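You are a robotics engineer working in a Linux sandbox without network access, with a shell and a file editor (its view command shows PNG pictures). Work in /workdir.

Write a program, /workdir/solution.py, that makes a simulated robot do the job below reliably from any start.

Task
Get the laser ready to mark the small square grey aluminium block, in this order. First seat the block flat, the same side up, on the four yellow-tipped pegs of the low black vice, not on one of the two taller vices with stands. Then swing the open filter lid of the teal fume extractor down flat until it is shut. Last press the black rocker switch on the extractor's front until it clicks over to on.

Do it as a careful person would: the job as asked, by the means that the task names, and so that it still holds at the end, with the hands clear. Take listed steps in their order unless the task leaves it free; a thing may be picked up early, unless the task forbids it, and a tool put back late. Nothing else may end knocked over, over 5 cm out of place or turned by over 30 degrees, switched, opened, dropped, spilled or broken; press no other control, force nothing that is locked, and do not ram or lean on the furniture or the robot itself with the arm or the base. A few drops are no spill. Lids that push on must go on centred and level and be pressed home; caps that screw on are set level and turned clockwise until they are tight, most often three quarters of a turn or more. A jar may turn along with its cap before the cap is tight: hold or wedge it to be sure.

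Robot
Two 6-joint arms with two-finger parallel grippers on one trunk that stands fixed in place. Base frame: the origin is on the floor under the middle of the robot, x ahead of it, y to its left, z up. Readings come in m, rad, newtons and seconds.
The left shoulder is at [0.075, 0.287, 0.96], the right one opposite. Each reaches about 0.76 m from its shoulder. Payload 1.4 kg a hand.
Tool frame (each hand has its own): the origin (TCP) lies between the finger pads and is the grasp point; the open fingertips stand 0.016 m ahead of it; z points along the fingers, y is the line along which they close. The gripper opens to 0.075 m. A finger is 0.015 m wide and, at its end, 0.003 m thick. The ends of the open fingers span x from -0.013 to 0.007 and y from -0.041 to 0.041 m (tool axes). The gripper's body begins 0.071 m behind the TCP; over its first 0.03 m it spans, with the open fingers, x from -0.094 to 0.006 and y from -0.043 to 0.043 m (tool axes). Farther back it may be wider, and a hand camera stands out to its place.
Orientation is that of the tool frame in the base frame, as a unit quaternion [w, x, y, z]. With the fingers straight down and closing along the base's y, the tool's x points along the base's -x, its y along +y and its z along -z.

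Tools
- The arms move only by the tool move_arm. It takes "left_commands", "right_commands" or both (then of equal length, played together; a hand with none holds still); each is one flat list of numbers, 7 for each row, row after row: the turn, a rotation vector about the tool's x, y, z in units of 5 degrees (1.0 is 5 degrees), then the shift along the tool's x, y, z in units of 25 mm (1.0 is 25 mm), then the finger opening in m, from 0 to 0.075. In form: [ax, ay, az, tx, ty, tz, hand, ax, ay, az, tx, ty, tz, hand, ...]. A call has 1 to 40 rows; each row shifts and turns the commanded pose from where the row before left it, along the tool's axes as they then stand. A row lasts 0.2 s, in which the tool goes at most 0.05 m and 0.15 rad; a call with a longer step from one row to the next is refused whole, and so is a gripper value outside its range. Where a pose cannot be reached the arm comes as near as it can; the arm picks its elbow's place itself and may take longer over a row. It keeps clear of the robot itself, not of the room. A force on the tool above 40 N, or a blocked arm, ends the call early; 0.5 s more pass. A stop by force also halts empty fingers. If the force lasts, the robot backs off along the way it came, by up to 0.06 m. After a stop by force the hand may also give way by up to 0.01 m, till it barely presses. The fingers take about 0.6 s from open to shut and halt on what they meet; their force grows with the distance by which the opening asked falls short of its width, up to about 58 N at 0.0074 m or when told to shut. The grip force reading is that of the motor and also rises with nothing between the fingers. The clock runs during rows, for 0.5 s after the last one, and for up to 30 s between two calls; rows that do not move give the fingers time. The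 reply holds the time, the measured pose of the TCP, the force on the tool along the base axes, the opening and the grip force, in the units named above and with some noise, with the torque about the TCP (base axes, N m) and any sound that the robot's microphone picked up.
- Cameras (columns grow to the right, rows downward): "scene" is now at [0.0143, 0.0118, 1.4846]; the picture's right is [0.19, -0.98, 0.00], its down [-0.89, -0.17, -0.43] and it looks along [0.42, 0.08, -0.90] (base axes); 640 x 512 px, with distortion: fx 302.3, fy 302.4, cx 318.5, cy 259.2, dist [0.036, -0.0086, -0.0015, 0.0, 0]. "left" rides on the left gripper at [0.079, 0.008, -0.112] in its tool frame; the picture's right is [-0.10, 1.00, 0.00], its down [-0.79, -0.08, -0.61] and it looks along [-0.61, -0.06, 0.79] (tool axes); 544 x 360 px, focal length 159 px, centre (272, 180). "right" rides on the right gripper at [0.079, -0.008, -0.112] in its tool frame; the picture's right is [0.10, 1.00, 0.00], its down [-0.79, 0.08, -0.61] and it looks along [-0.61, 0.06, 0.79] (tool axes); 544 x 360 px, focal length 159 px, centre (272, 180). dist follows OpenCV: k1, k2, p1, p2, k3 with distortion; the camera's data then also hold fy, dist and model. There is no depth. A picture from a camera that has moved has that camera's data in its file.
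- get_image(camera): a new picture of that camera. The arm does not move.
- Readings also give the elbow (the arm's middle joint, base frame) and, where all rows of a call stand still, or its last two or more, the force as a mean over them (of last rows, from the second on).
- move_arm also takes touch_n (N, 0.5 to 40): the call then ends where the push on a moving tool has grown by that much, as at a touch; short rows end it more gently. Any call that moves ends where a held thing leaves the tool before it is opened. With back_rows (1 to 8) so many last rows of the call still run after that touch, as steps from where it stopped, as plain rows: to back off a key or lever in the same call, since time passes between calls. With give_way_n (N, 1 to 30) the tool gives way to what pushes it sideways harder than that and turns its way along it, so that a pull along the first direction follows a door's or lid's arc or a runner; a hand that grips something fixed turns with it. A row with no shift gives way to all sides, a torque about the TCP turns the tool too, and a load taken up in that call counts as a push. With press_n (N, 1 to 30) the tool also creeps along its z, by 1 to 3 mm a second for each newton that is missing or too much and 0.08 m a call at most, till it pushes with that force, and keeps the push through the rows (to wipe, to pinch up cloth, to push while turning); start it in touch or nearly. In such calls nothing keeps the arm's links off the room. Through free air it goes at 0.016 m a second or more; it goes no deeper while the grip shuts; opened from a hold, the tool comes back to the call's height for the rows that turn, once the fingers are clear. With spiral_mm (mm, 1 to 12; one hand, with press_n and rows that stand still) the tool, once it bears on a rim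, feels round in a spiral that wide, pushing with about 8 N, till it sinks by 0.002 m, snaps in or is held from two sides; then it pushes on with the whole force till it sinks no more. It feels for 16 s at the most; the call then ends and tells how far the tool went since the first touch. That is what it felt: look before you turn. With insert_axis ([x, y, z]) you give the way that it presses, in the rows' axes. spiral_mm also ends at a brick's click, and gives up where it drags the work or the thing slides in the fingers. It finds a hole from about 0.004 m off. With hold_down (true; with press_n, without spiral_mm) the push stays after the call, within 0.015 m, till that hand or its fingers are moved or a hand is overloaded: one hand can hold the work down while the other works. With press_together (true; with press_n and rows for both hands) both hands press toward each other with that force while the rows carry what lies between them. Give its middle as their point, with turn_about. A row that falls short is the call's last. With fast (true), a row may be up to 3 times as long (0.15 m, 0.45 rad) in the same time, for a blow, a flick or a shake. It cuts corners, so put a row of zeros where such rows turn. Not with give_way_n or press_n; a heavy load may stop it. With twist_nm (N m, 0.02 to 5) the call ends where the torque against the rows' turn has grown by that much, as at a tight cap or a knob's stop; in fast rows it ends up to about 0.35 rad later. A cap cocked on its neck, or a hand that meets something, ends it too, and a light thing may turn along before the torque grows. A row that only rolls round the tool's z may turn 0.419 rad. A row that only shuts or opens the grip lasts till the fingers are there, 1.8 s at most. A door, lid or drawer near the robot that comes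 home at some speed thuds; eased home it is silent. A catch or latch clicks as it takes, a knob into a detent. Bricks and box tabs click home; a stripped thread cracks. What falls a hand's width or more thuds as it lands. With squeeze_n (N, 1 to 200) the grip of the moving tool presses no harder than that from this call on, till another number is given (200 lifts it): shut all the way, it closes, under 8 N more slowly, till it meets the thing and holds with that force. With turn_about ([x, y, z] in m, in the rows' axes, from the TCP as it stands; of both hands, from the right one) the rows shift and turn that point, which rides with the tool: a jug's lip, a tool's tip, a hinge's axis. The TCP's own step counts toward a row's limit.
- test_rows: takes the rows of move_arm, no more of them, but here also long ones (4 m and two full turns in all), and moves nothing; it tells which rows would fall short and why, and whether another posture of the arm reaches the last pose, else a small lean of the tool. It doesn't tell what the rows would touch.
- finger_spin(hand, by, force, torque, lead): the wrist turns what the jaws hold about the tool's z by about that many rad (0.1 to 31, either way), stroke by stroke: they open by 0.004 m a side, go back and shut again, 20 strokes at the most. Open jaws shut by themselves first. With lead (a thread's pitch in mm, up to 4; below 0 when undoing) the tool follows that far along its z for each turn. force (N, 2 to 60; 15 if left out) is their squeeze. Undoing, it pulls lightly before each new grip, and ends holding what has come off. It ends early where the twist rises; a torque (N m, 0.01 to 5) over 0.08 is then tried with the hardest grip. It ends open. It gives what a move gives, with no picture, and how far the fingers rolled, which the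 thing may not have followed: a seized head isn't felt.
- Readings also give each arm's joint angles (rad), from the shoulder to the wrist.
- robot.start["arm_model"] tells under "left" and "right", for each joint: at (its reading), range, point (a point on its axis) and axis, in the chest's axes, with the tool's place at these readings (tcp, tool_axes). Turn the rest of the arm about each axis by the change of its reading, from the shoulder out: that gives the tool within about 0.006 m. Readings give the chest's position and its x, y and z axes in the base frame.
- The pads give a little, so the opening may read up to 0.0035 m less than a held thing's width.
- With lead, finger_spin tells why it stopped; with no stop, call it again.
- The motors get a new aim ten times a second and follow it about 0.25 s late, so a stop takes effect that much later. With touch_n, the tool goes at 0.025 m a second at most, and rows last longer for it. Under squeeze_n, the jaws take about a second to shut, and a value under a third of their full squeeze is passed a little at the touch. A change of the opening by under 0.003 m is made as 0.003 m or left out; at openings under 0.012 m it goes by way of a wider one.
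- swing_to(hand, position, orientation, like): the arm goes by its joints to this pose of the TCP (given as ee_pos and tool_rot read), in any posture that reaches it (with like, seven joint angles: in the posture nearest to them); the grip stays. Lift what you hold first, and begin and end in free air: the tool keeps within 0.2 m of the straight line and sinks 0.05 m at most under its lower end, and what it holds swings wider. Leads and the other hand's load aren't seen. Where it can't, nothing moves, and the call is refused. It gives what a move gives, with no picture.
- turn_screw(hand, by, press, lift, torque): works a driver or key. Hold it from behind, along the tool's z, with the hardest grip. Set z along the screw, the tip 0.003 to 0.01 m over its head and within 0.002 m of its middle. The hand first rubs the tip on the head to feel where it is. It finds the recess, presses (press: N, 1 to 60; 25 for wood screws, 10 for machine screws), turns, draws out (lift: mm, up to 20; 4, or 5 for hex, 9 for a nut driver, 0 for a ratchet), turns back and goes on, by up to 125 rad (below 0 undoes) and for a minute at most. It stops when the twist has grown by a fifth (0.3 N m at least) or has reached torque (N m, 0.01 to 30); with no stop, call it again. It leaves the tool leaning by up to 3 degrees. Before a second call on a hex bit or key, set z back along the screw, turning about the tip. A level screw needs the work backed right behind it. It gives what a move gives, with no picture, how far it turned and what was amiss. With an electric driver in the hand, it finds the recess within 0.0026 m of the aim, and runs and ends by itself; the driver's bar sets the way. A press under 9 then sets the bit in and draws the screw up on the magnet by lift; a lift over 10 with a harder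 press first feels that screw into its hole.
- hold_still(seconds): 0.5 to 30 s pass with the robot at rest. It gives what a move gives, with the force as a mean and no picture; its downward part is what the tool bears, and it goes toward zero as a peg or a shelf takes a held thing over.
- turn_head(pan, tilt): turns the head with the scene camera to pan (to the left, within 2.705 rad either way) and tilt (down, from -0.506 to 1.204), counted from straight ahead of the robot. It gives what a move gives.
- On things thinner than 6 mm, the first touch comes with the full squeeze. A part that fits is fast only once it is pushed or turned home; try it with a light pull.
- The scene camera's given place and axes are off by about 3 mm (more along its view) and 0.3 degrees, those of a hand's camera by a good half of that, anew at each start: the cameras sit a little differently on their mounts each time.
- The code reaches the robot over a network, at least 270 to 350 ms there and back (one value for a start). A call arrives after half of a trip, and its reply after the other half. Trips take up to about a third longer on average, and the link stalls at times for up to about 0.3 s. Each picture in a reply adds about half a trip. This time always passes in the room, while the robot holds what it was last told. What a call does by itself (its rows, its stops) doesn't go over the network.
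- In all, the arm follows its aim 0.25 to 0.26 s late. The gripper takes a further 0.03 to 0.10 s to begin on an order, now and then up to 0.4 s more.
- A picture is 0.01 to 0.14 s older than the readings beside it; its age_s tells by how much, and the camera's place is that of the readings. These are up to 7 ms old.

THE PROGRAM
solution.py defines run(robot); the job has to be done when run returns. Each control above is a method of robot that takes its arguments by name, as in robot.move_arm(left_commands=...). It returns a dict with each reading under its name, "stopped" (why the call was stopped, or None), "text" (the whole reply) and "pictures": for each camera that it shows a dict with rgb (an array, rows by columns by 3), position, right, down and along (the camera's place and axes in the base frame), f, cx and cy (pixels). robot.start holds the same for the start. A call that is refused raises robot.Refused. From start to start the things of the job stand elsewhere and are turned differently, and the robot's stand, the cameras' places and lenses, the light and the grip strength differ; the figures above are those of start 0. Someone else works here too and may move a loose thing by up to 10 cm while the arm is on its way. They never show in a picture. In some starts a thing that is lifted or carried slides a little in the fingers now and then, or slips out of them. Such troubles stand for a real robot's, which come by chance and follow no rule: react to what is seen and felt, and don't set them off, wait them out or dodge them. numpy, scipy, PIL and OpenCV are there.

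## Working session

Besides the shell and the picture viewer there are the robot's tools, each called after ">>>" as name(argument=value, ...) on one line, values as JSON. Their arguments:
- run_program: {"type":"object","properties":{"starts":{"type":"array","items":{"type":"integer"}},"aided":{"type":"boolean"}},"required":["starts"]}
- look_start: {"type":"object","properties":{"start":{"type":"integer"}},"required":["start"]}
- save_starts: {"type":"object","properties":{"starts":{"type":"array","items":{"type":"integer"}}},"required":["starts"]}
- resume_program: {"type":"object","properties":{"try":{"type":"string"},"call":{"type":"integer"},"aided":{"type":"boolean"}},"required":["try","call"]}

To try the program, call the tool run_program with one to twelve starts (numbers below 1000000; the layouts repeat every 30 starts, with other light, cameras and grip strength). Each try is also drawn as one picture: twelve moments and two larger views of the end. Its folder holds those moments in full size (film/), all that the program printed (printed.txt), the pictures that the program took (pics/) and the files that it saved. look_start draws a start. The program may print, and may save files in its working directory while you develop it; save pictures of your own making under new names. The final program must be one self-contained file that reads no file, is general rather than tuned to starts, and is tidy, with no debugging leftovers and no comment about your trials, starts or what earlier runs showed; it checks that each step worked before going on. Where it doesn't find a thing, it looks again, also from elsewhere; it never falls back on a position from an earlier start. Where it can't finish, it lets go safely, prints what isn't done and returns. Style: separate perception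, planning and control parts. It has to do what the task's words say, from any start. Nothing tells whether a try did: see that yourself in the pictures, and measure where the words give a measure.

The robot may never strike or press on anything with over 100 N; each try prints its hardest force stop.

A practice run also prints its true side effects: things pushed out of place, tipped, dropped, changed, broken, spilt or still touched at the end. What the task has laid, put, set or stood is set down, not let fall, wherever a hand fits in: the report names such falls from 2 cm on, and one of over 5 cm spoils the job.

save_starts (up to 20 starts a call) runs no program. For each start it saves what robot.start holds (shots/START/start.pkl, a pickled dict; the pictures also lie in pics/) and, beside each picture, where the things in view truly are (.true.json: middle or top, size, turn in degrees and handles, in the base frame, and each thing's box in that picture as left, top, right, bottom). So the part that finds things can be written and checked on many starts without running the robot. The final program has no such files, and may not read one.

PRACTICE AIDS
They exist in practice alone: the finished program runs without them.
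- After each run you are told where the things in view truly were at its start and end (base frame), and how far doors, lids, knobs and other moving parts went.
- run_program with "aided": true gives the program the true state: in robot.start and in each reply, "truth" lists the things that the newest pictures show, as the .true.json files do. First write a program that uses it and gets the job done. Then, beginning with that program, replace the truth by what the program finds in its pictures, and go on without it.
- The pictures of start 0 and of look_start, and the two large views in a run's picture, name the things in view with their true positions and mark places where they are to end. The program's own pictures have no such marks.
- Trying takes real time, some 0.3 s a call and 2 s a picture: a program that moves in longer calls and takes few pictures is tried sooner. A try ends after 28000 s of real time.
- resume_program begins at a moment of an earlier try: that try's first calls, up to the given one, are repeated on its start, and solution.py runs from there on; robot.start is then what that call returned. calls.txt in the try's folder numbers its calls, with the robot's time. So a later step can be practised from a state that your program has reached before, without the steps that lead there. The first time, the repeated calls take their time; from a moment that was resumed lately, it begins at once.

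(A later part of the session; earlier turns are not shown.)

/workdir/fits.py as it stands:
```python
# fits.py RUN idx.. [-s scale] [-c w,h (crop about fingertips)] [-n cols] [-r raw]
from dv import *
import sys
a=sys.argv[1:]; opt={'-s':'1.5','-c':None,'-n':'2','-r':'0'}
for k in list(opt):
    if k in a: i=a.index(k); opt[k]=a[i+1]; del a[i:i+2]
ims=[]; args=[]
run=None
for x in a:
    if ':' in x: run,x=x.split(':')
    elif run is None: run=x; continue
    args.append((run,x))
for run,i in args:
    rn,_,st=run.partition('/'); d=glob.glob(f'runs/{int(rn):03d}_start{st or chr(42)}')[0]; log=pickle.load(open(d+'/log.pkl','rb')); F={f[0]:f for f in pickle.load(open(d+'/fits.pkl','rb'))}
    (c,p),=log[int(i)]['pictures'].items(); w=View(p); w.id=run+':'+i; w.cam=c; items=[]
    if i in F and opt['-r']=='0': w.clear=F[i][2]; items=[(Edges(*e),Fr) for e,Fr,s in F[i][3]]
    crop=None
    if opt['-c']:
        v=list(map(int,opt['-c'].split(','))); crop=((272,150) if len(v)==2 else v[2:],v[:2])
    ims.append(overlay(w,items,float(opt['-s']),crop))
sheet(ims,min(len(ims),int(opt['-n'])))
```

```bash
cd /workdir && python fits.py 18/14:24 18/14:44 18/14:64 18/14:86 -s 2 -c 360,260 -n 2; cat src/90_run.py; grep -n "NO  alum" -B3 -A1 runs/018_start{0,24,28}/dev.txt | cut -c1-200 | head -120
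```

```text
# =============================================================================
# The job
# =============================================================================

STEPS = (('find the vice and the extractor', Crew.get_bearings),
         ('seat the block on the pegs', seat_block),
         ('shut the filter lid', shut_lid),
         ('switch the extractor on', switch_on),
         ('check that the block is still seated', check_block))


def let_go(crew):
    """Set down what a hand still holds, and draw both hands clear."""
    for arm in crew.arms:
        if arm.load is not None and holds_block(arm):
            set_aside(crew, arm)
    if crew.scene.knows(STATION):
        crew.rest(*crew.arms)


def run(robot):
    crew = Crew(robot)
    for index, (_, step) in enumerate(STEPS):
        try:
            step(crew)
        except (Trouble, robot.Refused) as trouble:
            print('Stopped: %s. Not done: %s.' % (trouble, '; '.join(name for name, _ in STEPS[index:])))
            break
    else:
        print('The block is seated, the lid is shut and the extractor is on.')
    try:
        let_go(crew)
    except (Trouble, robot.Refused) as trouble:
        print('Not done: draw the hands back (%s).' % trouble)
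runs/018_start0/dev.txt-63-     route 1 room [15.8 47.5]
runs/018_start0/dev.txt-64-  44 l rows 4 tool [373.2 218.7 947.7] lag [-0.8  0.  -3.4] [0.1 0.5 0.5] F [0.1, 0.1, -2.0] w 56.2/0N
runs/018_start0/dev.txt-65-  45 PIC hand oriented True sup [0.84 0.86] len [223.  37.] corr [ 0.7  0.2 -1.1] [ 0.  -0.  -0.1]
runs/018_start0/dev.txt:66:       NO  aluminium block q 0.45 sup 0.67 len 41 at [426.4 218.9 847.1] yaw -90.2 tilt 0.7 | off [ 1.2 -0.3] yaw -1.2 
runs/018_start0/dev.txt:67:       NO  aluminium block q 0.11 sup 0.58 len 2 at [468.6 209.7 794. ] yaw -9.8 tilt 0.0 | off [43.3 -9.6] yaw -10.8 next [0.09 0.09]
runs/018_start0/dev.txt-68-     route 1 room [46.3 62.2]
--
runs/018_start24/dev.txt-28-  13 l rows 4 tool [397.2 336.4 817.1] lag [1.1 0.7 2.6] [ 0.2 -0.2  0.2] F [-0.6, 1.0, 1.6] w 52.0/0N
runs/018_start24/dev.txt-29--> close_in cpu 7.7
runs/018_start24/dev.txt-30-  14 PIC hand oriented True sup [0.78 0.22] len [148.   5.] corr [-0.  -0.5 -0.2] [-0.1  0.  -0.1]
runs/018_start24/dev.txt:31:       NO  aluminium block q 0.04 sup 0.05 len 52 at [410.7 333.  760.1] yaw 6.0 tilt 0.0 | off [-56.3  -2. ] yaw 1.0 
runs/018_start24/dev.txt-32-       ok  aluminium block q 0.86 sup 0.91 len 42 at [467.5 334.3 760.1] yaw 6.9 tilt 0.0 | off [ 0.5 -0.7] yaw 1.9 next [0.84 0.04]
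--
runs/018_start24/dev.txt-53-       ok  aluminium block q 0.55 sup 0.73 len 51 at [466.9 333.3 760.1] yaw 5.6 tilt 0.0 | off [-0.1 -1.7] yaw 0.6 
runs/018_start24/dev.txt-54-  33 l crept 6 calls to [454.5 338.2 769.5] miss [-0.2  2.   0.6] [-0.5  0.  -0.1] F [-4.7, 2.1, 6.0]
runs/018_start24/dev.txt-55-  34 PIC hand oriented False sup [0.41 0.  ] len [79.  0.] corr [0. 0. 0.] [0. 0. 0.]
runs/018_start24/dev.txt:56:       NO  aluminium block q 0.42 sup 0.71 len 48 at [467.  333.7 760.1] yaw 4.0 tilt 0.0 | off [-1.  -3.3] yaw 0.0 
runs/018_start24/dev.txt-57-<- close_in False
--
runs/018_start24/dev.txt-106-     route 1 room [23.9 48.8]
runs/018_start24/dev.txt-107-  70 l rows 4 tool [367.6 223.9 947.5] lag [-1.4  2.  -3.2] [-0.7  0.4  0.3] F [0.4, 1.0, -1.6] w 56.3/0N
runs/018_start24/dev.txt-108-  71 PIC hand oriented True sup [0.82 0.86] len [221.  37.] corr [0.6 0.  0.3] [-0.1  0.2 -0.1]
runs/018_start24/dev.txt:109:       NO  aluminium block q 0.36 sup 0.69 len 41 at [422.  222.3 848.8] yaw -0.3 tilt 0.9 | off [ 0.  -0.7] yaw -0.3 
runs/018_start24/dev.txt:110:       NO  aluminium block q 0.11 sup 0.62 len 2 at [465.9 212.3 794. ] yaw 80.5 tilt 0.0 | off [ 43.9 -10.7] yaw -9.5 next [0.1  0.01]
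runs/018_start24/dev.txt-111-     route 1 room [48.2 62.4]
--
runs/018_start28/dev.txt-46-       ok  aluminium block q 0.58 sup 0.82 len 46 at [ 581.6 -185.5  760. ] yaw -50.4 tilt 0.0 | off [0.8 0.4] yaw 1.6 
runs/018_start28/dev.txt-47-  38 r crept 6 calls to [ 573.9 -166.4  769.6] miss [0.7 0.7 0.5] [-0.3 -0.2  0.1] F [-9.6, -5.3, 1.3]
runs/018_start28/dev.txt-48-  39 PIC hand oriented False sup [0.51 0.  ] len [72.  0.] corr [0. 0. 0.] [0. 0. 0.]
runs/018_start28/dev.txt:49:       NO  aluminium block q 0.13 sup 0.70 len 40 at [ 582.  -185.7  760. ] yaw -50.6 tilt 0.0 | off [0.3 0.2] yaw 1.4 
runs/018_start28/dev.txt-50-<- close_in False
--
runs/018_start28/dev.txt-70-       ok  aluminium block q 0.66 sup 0.86 len 44 at [ 582.2 -185.   760. ] yaw -49.9 tilt 0.0 | off [0.5 0.9] yaw 2.1 
runs/018_start28/dev.txt-71-  58 r crept 6 calls to [ 573.6 -165.5  769.6] miss [ 0.5 -0.4 -0.3] [ 0.  -0.1  0.2] F [0.8, 0.2, 0.3]
runs/018_start28/dev.txt-72-  59 PIC hand oriented True sup [0.54 0.  ] len [73.  0.] corr [-1.4 -1.1 -0.9] [-0.2  0.2 -0.8]
runs/018_start28/dev.txt:73:       NO  aluminium block q 0.11 sup 0.70 len 39 at [ 581.7 -186.4  759.9] yaw -49.4 tilt 0.0 | off [-1.   0.5] yaw 1.6 
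runs/018_start28/dev.txt:74:       NO  aluminium block q 0.00 sup 0.00 len 0 at [ 427.8 -454.2  785. ] yaw -13.1 tilt 0.0 | off [-154.9 -267.3] yaw 37.9 next [0. 0.]
runs/018_start28/dev.txt-75-<- close_in False
--
runs/018_start28/dev.txt-95-       ok  aluminium block q 0.60 sup 0.79 len 44 at [ 583.2 -186.6  760. ] yaw -50.6 tilt 0.0 | off [0.5 0.3] yaw 0.4 
runs/018_start28/dev.txt-96-  78 r crept 6 calls to [ 575.1 -166.8  769.6] miss [-0.3  0.8 -1.7] [-0.1 -0.  -0.2] F [-0.7, 0.8, 0.9]
runs/018_start28/dev.txt-97-  79 PIC hand oriented False sup [0.46 0.  ] len [69.  0.] corr [0. 0. 0.] [0. 0. 0.]
runs/018_start28/dev.txt:98:       NO  aluminium block q 0.13 sup 0.70 len 39 at [ 583.4 -187.1  760. ] yaw -50.7 tilt 0.0 | off [ 0.7 -0.2] yaw 0.3 
runs/018_start28/dev.txt-99-<- close_in False
--
runs/018_start28/dev.txt-116-       ok  aluminium block q 0.72 sup 0.86 len 42 at [ 582.8 -185.9  760.1] yaw -50.5 tilt 0.0 | off [0.1 1. ] yaw 0.5 
runs/018_start28/dev.txt-117-  91 r crept 7 calls to [ 563.4 -149.3  776.6] miss [-0.5 -0.7 -0.1] [ 0.2  0.1 -0. ] F [-10.4, -7.5, 1.9]
runs/018_start28/dev.txt-118-  92 PIC hand oriented False sup [0.45 0.7 ] len [67.  6.] corr [0. 0. 0.] [0. 0. 0.]
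runs/018_start28/dev.txt:119:       NO  aluminium block q 0.44 sup 0.78 len 41 at [ 582.7 -186.3  760.2] yaw -50.4 tilt 0.0 | off [-0.1  0.6] yaw 0.6 
runs/018_start28/dev.txt-120-<- close_in False
--
runs/018_start28/dev.txt-140-       ok  aluminium block q 0.58 sup 0.81 len 39 at [ 582.9 -185.7  760.1] yaw -50.2 tilt 0.0 | off [0.2 1.2] yaw 0.8 
runs/018_start28/dev.txt-141- 112 r crept 6 calls to [ 574.4 -166.8  769.7] miss [ 1.  -0.6  0.8] [-0.  -0.1 -0. ] F [0.1, 1.4, 1.1]
runs/018_start28/dev.txt-142- 113 PIC hand oriented True sup [0.54 0.  ] len [72.  0.] corr [-1.3 -1.  -0.6] [-0.3  0.2 -0.8]
runs/018_start28/dev.txt:143:       NO  aluminium block q 0.27 sup 0.73 len 41 at [ 582.3 -186.9  760. ] yaw -49.8 tilt 0.0 | off [-1.4 -0. ] yaw 1.2 
runs/018_start28/dev.txt:144:       NO  aluminium block q 0.00 sup 0.00 len 0 at [ 876.7 -104.5  760. ] yaw -13.2 tilt 0.0 | off [292.9  82.4] yaw 37.8 next [0. 0.]
runs/018_start28/dev.txt-145-<- close_in False
--
runs/018_start28/dev.txt-162-       ok  aluminium block q 0.69 sup 0.85 len 41 at [ 583.7 -186.5  760.1] yaw -50.0 tilt 0.0 | off [-0.1  0.4] yaw 1.0 
runs/018_start28/dev.txt-163- 126 r crept 8 calls to [ 564.1 -149.2  776.7] miss [-0.5 -0.6 -1.1] [ 0.3  0.1 -0.2] F [-7.2, -3.9, 1.5]
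runs/018_start28/dev.txt-164- 127 PIC hand oriented False sup [0.41 0.43] len [76.  3.] corr [0. 0. 0.] [0. 0. 0.]
runs/018_start28/dev.txt:165:       NO  aluminium block q 0.49 sup 0.78 len 46 at [ 583.6 -186.8  760.1] yaw -50.3 tilt 0.0 | off [-0.2  0.1] yaw 0.7 
runs/018_start28/dev.txt-166-<- close_in False
--
runs/018_start28/dev.txt-183-       ok  aluminium block q 0.72 sup 0.86 len 43 at [ 583.  -185.7  760.1] yaw -50.4 tilt 0.0 | off [-0.7  1.2] yaw 0.6 
runs/018_start28/dev.txt-184- 139 r crept 7 calls to [ 563.3 -148.9  776.7] miss [ 0.6 -0.4  1.2] [-0.1  0.   0.1] F [-3.8, -1.8, 1.8]
runs/018_start28/dev.txt-185- 140 PIC hand oriented False sup [0.41 0.43] len [70.  8.] corr [0. 0. 0.] [0. 0. 0.]
runs/018_start28/dev.txt:186:       NO  aluminium block q 0.49 sup 0.78 len 45 at [ 583.  -185.8  760.1] yaw -50.4 tilt 0.0 | off [-0.7  1.1] yaw 0.6 
runs/018_start28/dev.txt-187-<- close_in False
--
runs/018_start28/dev.txt-204-       ok  aluminium block q 0.66 sup 0.84 len 42 at [ 582.9 -185.7  760.2] yaw -50.5 tilt 0.0 | off [-0.8  1.2] yaw 0.5 
runs/018_start28/dev.txt-205- 152 r crept 7 calls to [ 563.3 -148.8  776.7] miss [-1.  -0.7  0.6] [ 0.3  0.1 -0. ] F [-2.2, -0.4, 0.9]
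runs/018_start28/dev.txt-206- 153 PIC hand oriented True sup [0.48 0.64] len [67. 11.] corr [-0.7 -0.4 -0.6] [ 0.   0.  -0.1]
runs/018_start28/dev.txt:207:       NO  aluminium block q 0.49 sup 0.79 len 41 at [ 582.9 -185.5  760.2] yaw -50.6 tilt 0.0 | off [-0.9  1.4] yaw 0.4 
runs/018_start28/dev.txt:208:       NO  aluminium block q 0.00 sup 0.00 len 0 at [ 405.5 -564.5  760. ] yaw -52.4 tilt 0.0 | off [-178.3 -377.6] yaw -1.4 next [0. 0.]
runs/018_start28/dev.txt-209-<- close_in False
```

View /workdir/v/m.png

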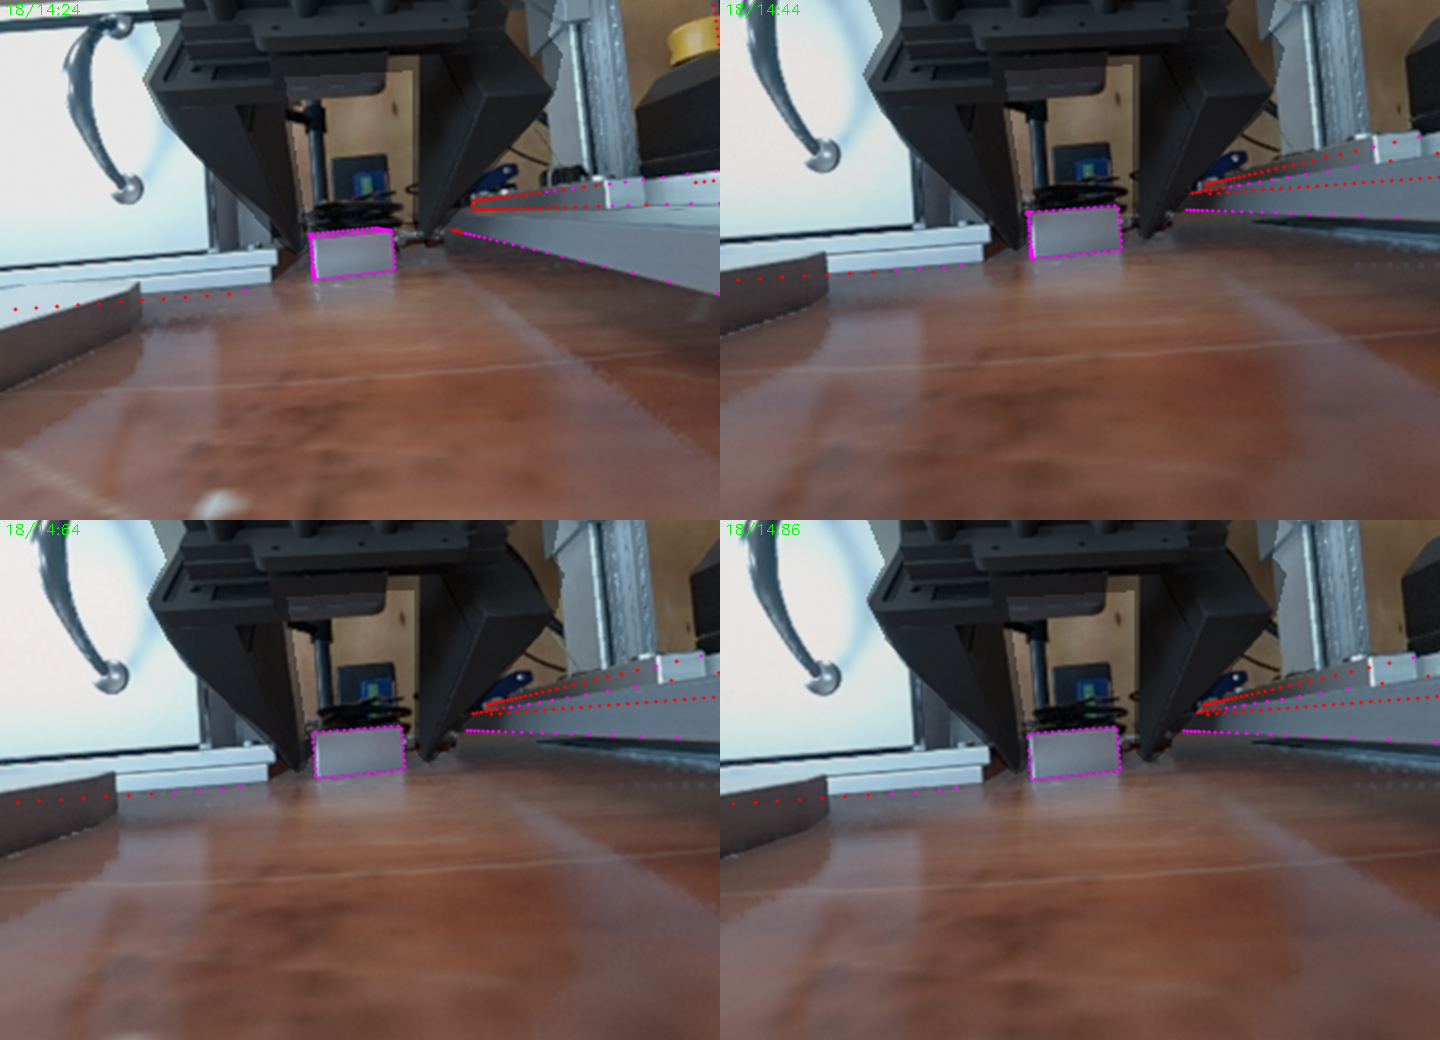

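```bash
cd /workdir && python fits.py 18/28:39 18/28:92 18/0:45 18/24:71 18/24:34 18/28:59 -s 3 -c 200,130 -n 2
```

```text
(no output)
```

View /workdir/v/m.png

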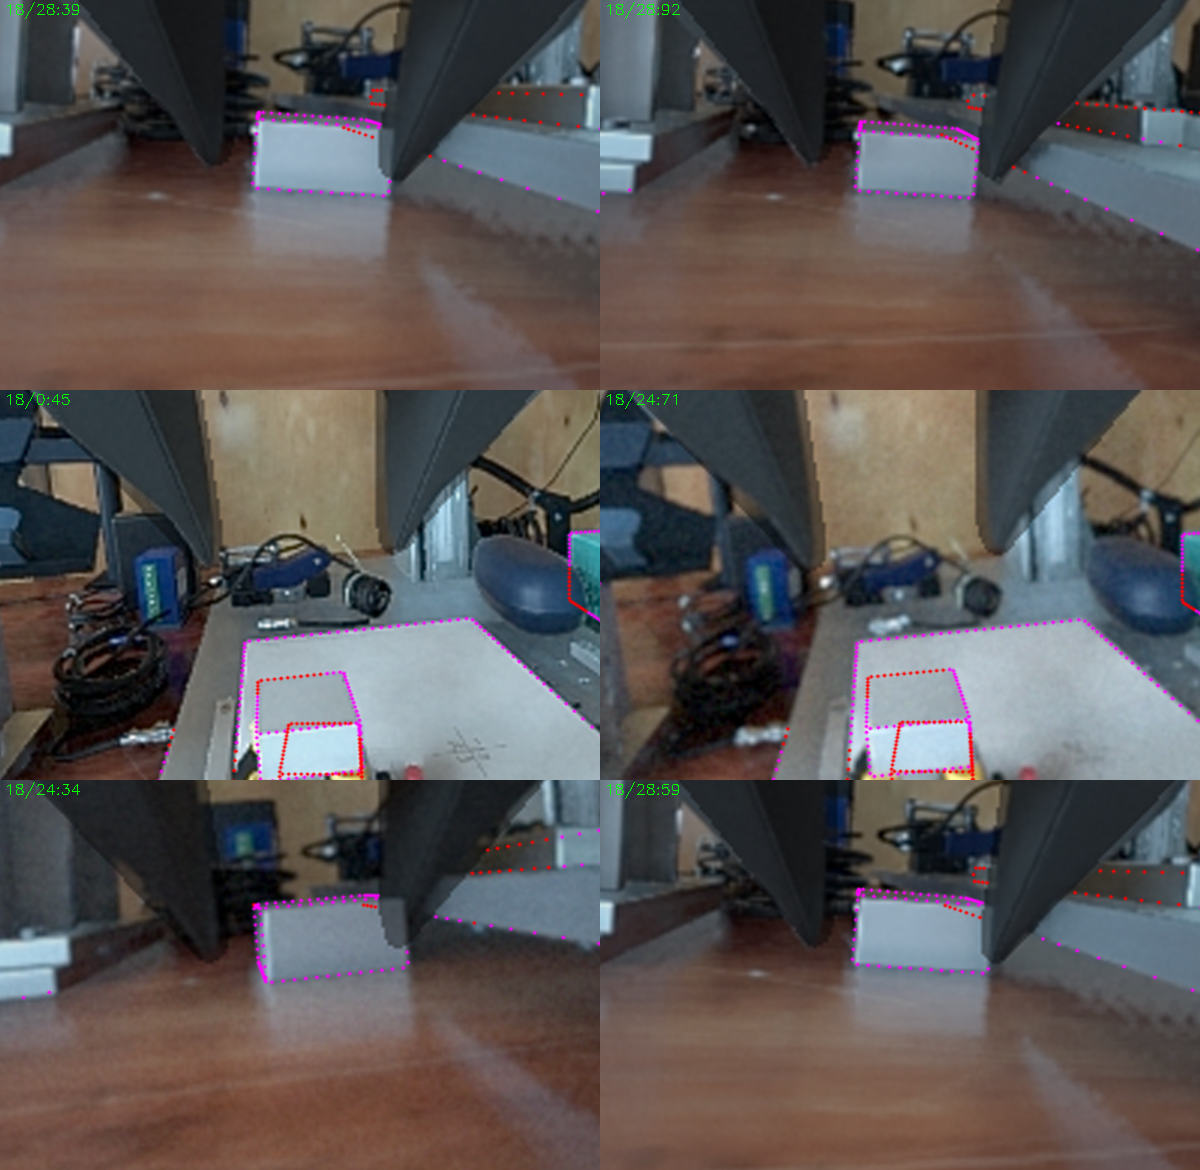

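```bash
cd /workdir && tail -32 runs/018_start14/dev.txt | cut -c1-260; grep -h "held q" runs/01[0-8]*/dev.txt | cut -c1-200 | head -50; grep -h "low vice" runs/01[0-8]*/dev.txt | awk '{print $1,$5,$7,$9}' | sort -k2 -n | head -20; cat ed.py; sed -n 1,45p devhook.py
```

```text
     grip cost 1770.1 pitch 48 op 55 slope 11
     route 2 room [ 9.9 38.3]
  88 l rows 8 tool [580.   15.5 857.1] lag [-2.6 -3.3 -8.1] [ 0.5  1.2 -0.5] F [4.5, -2.3, -1.1] w 58.0/0N
  89 PIC hand oriented True sup [0.65 0.87] len [152.  19.] corr [-2.1 -1.7 -0.2] [ 0.1 -0.3 -0.4]
       ok  aluminium block q 0.67 sup 0.75 len 41 at [652.7 -49.  760.2] yaw -31.7 tilt 0.1 | off [-0.3  1. ] yaw -0.7 
<- find_block left
-> pick_up cpu 16.9
     grip cost 16.3 pitch 54 op 60 slope 72
     route 2 room [35.8 13.7]
  90 l rows 8 tool [594.6 -13.2 785.6] lag [-2.8  3.2  1.9] [0.4 0.5 0.3] F [-4.2, 3.0, 1.0] w 60.8/0N
-> close_in cpu 17.6
  91 PIC hand oriented True sup [0.53 0.  ] len [82.  0.] corr [ 1.5  2.  -0.2] [-0.1  0.2  0.3]
       ok  aluminium block q 0.68 sup 0.80 len 40 at [652.2 -49.4 760.1] yaw -31.4 tilt 0.1 | off [-0.8  0.6] yaw -0.4 
  98 l crept 7 calls to [615.1 -28.5 776.3] miss [0.9 0.1 0.2] [-0.1 -0.2  0.2] F [-5.9, 4.7, 1.1]
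  99 PIC hand oriented False sup [0.39 0.  ] len [86.  0.] corr [0. 0. 0.] [0. 0. 0.]
       ok  aluminium block q 0.68 sup 0.88 len 40 at [652.1 -49.4 760.1] yaw -31.4 tilt 0.1 | off [-0.9  0.6] yaw -0.4 
 105 l crept 6 calls to [632.3 -40.3 769.3] miss [-0.2 -1.   0.6] [ 0. -0. -0.] F [-11.2, 6.7, 4.1]
 106 PIC hand oriented False sup [0.31 0.  ] len [74.  0.] corr [0. 0. 0.] [0. 0. 0.]
       ok  aluminium block q 0.59 sup 0.91 len 46 at [652.5 -49.8 760.1] yaw -31.3 tilt 0.1 | off [-0.5  0.2] yaw -0.3 
<- close_in True
 107 l rows 3 tool [632.9 -39.9 770.7] lag [1.  0.1 7.4] [-0.1 -0.5  0.3] F [-2.8, 0.2, 1.0] w 39.6/59N
 108 l rows 6 tool [594.9 -16.1 773.4] lag [ -2.7  -0.7 -10.4] [ 0.   1.3 -0.3] F [8.2, -4.6, -4.3] w 39.6/59N
<- pick_up True
-> put_down cpu 18.1
     route 2 room [ 1.9 22. ]
   !! 109 move_arm stopped in row 5 (left hand): the held thing left the tool; the commanded pose is now the measured one ['stopped in row 5 (left hand): the held thing left the tool; the commanded pose is now the measured one']
 109 l rows 12 tool [559.  -23.5 838.7] lag [ 82.9  62.9 -41.7] [-8.6  1.6 -5.2] F [-0.7, 0.1, -0.2] w 0.0/46N
Stopped: the left arm met something on its way. Not done: seat the block on the pegs; shut the filter lid; switch the extractor on; check that the block is still seated.
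-> let_go cpu 18.5
     route 1 room [14.4 64.6]
 110 l rows 18 tool [ 303.1  157.8 1000.3] lag [ 0.5 -2.2  0.2] [ 0.3 -0.4  0.3] F [-0.3, -0.7, -1.3] w 0.0/46N
END cpu 18.6
       held q 0.90 sup 0.97 len 35 slid [-1.  -1.3  0.7] [-0.2 -0.4 -0.4] sd [ 0.8  1.3 15. ] at [419.9 226.2 863.2] tilt 1.3 | off [ 0.6 -0.   0.2]
       held q 0.72 sup 0.87 len 36 slid [ 0.1 -0.4  0.3] [-0.1  0.1 -0. ] sd [ 0.8  1.3 16.3] at [423.2 220.4 853.8] tilt 0.5 | off [-0.   0.2 -0.2]
       held q 0.68 sup 0.88 len 37 slid [-0.6  0.1  1. ] [-0.1  0.2  0.1] sd [ 0.9  1.4 16.7] at [426.3 218.9 847.4] tilt 0.1 | off [ 1.  -0.3 -0.6]
       held q 0.89 sup 0.91 len 33 slid [ 0.  -0.   0.1] [-0.1  1.4  0. ] sd [ 1.   1.6 13.5] at [413.  227.  859.1] tilt 3.7 | off [-2.  -1.  -0.9]
       held q 0.87 sup 0.96 len 24 slid [-0.4 -0.1  0.4] [-0.1 -0.1  0.2] sd [ 1.4  2.  74.6] at [419.6 222.9 854. ] tilt 0.6 | off [-1.4 -1.1 -1. ]
       held q 0.95 sup 0.97 len 32 slid [-0.3  0.1 -0.1] [ 0.1  0.2 -0.1] sd [ 1.   1.5 13.3] at [421.2 222.  848.1] tilt 0.0 | off [-1.8 -1.  -0.9]
ok 0.68 0.68 67
ok 0.71 0.71 81
ok 0.73 0.73 79
ok 0.75 0.75 69
ok 0.76 0.76 75
ok 0.80 0.80 58
ok 0.88 0.88 26
ok 0.89 0.89 26
ok 0.89 0.89 26
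ok 0.90 0.90 26
ok 0.91 0.91 34
ok 0.92 0.92 26
ok 0.92 0.92 28
ok 0.92 0.92 28
ok 0.92 0.92 34
ok 0.93 0.93 25
ok 0.93 0.93 26
ok 0.93 0.93 28
ok 0.93 0.93 33
ok 0.93 0.93 33
def sub(f,a,b):
    f='/workdir/'+f; s=open(f).read(); assert s.count(a)==1,(f,a,s.count(a)); open(f,'w').write(s.replace(a,b))
"""Development-only logging around the solution."""
import numpy as np, pickle, time, cv2, os, traceback, re, sys
np.set_printoptions(precision=4, suppress=True, linewidth=220)
def install(G):
    g=type('g',(),G); L=dict(n=0,log=[],job=None,truth={},surveys=[])
    mm=lambda v:np.round(np.asarray(v)*1000,1); dg=lambda v:np.round(np.degrees(v),1)
    def wrap(cls,name,after=None,before=None):
        f=getattr(cls,name,None)
        if f is None: return
        def w(self,*a,**k):
            if before: before(self,*a,**k)
            r=f(self,*a,**k)
            if after: after(self,r,*a,**k)
            return r
        setattr(cls,name,w)
    def note_truth(r):
        for t in r.get('truth') or []: L['truth'][t['name']]=t
    def call(self,r,tool,**k):
        L['n']+=1; note_truth(r)
        L['log'].append(dict(r,tool=tool,args=k))
        snd=[l[:200] for l in r['text'].split('\n') if l.strip() and not re.match(r'(left|right)[_ ]|time_s|chest |head pan|taken|stops so far|hardest press|truth',l)] if tool!='get_image' else []
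        if r.get('stopped') or snd: print('   !!',L['n'],tool,r.get('stopped'),snd)
    wrap(G['Link'],'call',call)
    def play(self,r,aims,**k):
        if L.get('quiet'): return
        D=np.linalg.inv(aims[-1])@self.reading; T=self.tool
        print(' %3d %s rows %d tool %s lag %s %s F %s w %.1f/%.0fN'%(L['n'],self.hand[0],len(aims),mm(T[:3,3]),mm(self.reading[:3,3]-aims[-1][:3,3]),dg(G['turn_between'](aims[-1],self.reading)),self.link.readings[self.hand+'_ft_force'],self.width*1000,self.link.readings[self.hand+'_finger_force']))
    wrap(G['Arm'],'play',play)
    def crept(s,r,tool,*a,**k):
        L['quiet']=False; print(' %3d %s crept %d calls to %s miss %s %s F %s'%(L['n'],s.hand[0],L['n']-L['n0'],mm(tool[:3,3]),mm(s.tool[:3,3]-tool[:3,3]),dg(G['turn_between'](tool,s.tool)),s.link.readings[s.hand+'_ft_force']))
    wrap(G['Arm'],'creep_to',crept,lambda s,*a,**k:L.update(quiet=True,n0=L['n']))
    def pushed(s,r,tool,way,force):
        L['quiet']=False; E=L['crew'].scene.frame(G['EXTRACTOR']); t=''
        if L.get('showtruth'):
            x=s.link.call('get_image',camera=s.hand); t=[(t['name'][10:16],t['now']) for t in x.get('truth') or [] if t['name'] in('extractor filter lid','extractor switch')]
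        print(' %3d %s push %s tipE %s aim off %s F %s %s'%(L['n'],s.hand[0],np.round(force,1),mm(G['place'](np.linalg.inv(E),s.tip)),mm(s.aim[:3,3]-s.reading[:3,3]),s.link.readings.get(s.hand+'_ft_force'),t))
    wrap(G['Arm'],'push',pushed,lambda s,*a,**k:L.update(quiet=True))
    wrap(G['Crew'],'__init__',lambda s,*a:L.update(crew=s))
    wrap(G['Survey'],'lid_angle',lambda s,r:print('       lid seen',r if r is None else dg(r),[t['now'] for t in [L['truth'].get('extractor filter lid')] if t]))
    bp=G['best_push']
    def best_push(*a,**k):
        r=bp(*a,**k); z=r.axes[:3,2]; yaw=np.arctan2(z[1],z[0]); pitch=np.arccos(-z[2])
        print('     push cost %.1f yaw %.0f pitch %.0f roll %.0f'%(r.cost,*np.degrees([yaw-a[0][0][0].heading,pitch,G['turn_between'](G['pointing'](yaw,pitch),r.axes)[2]]))); return r
    G['best_push']=best_push
    mo=G['match_outlines']
```

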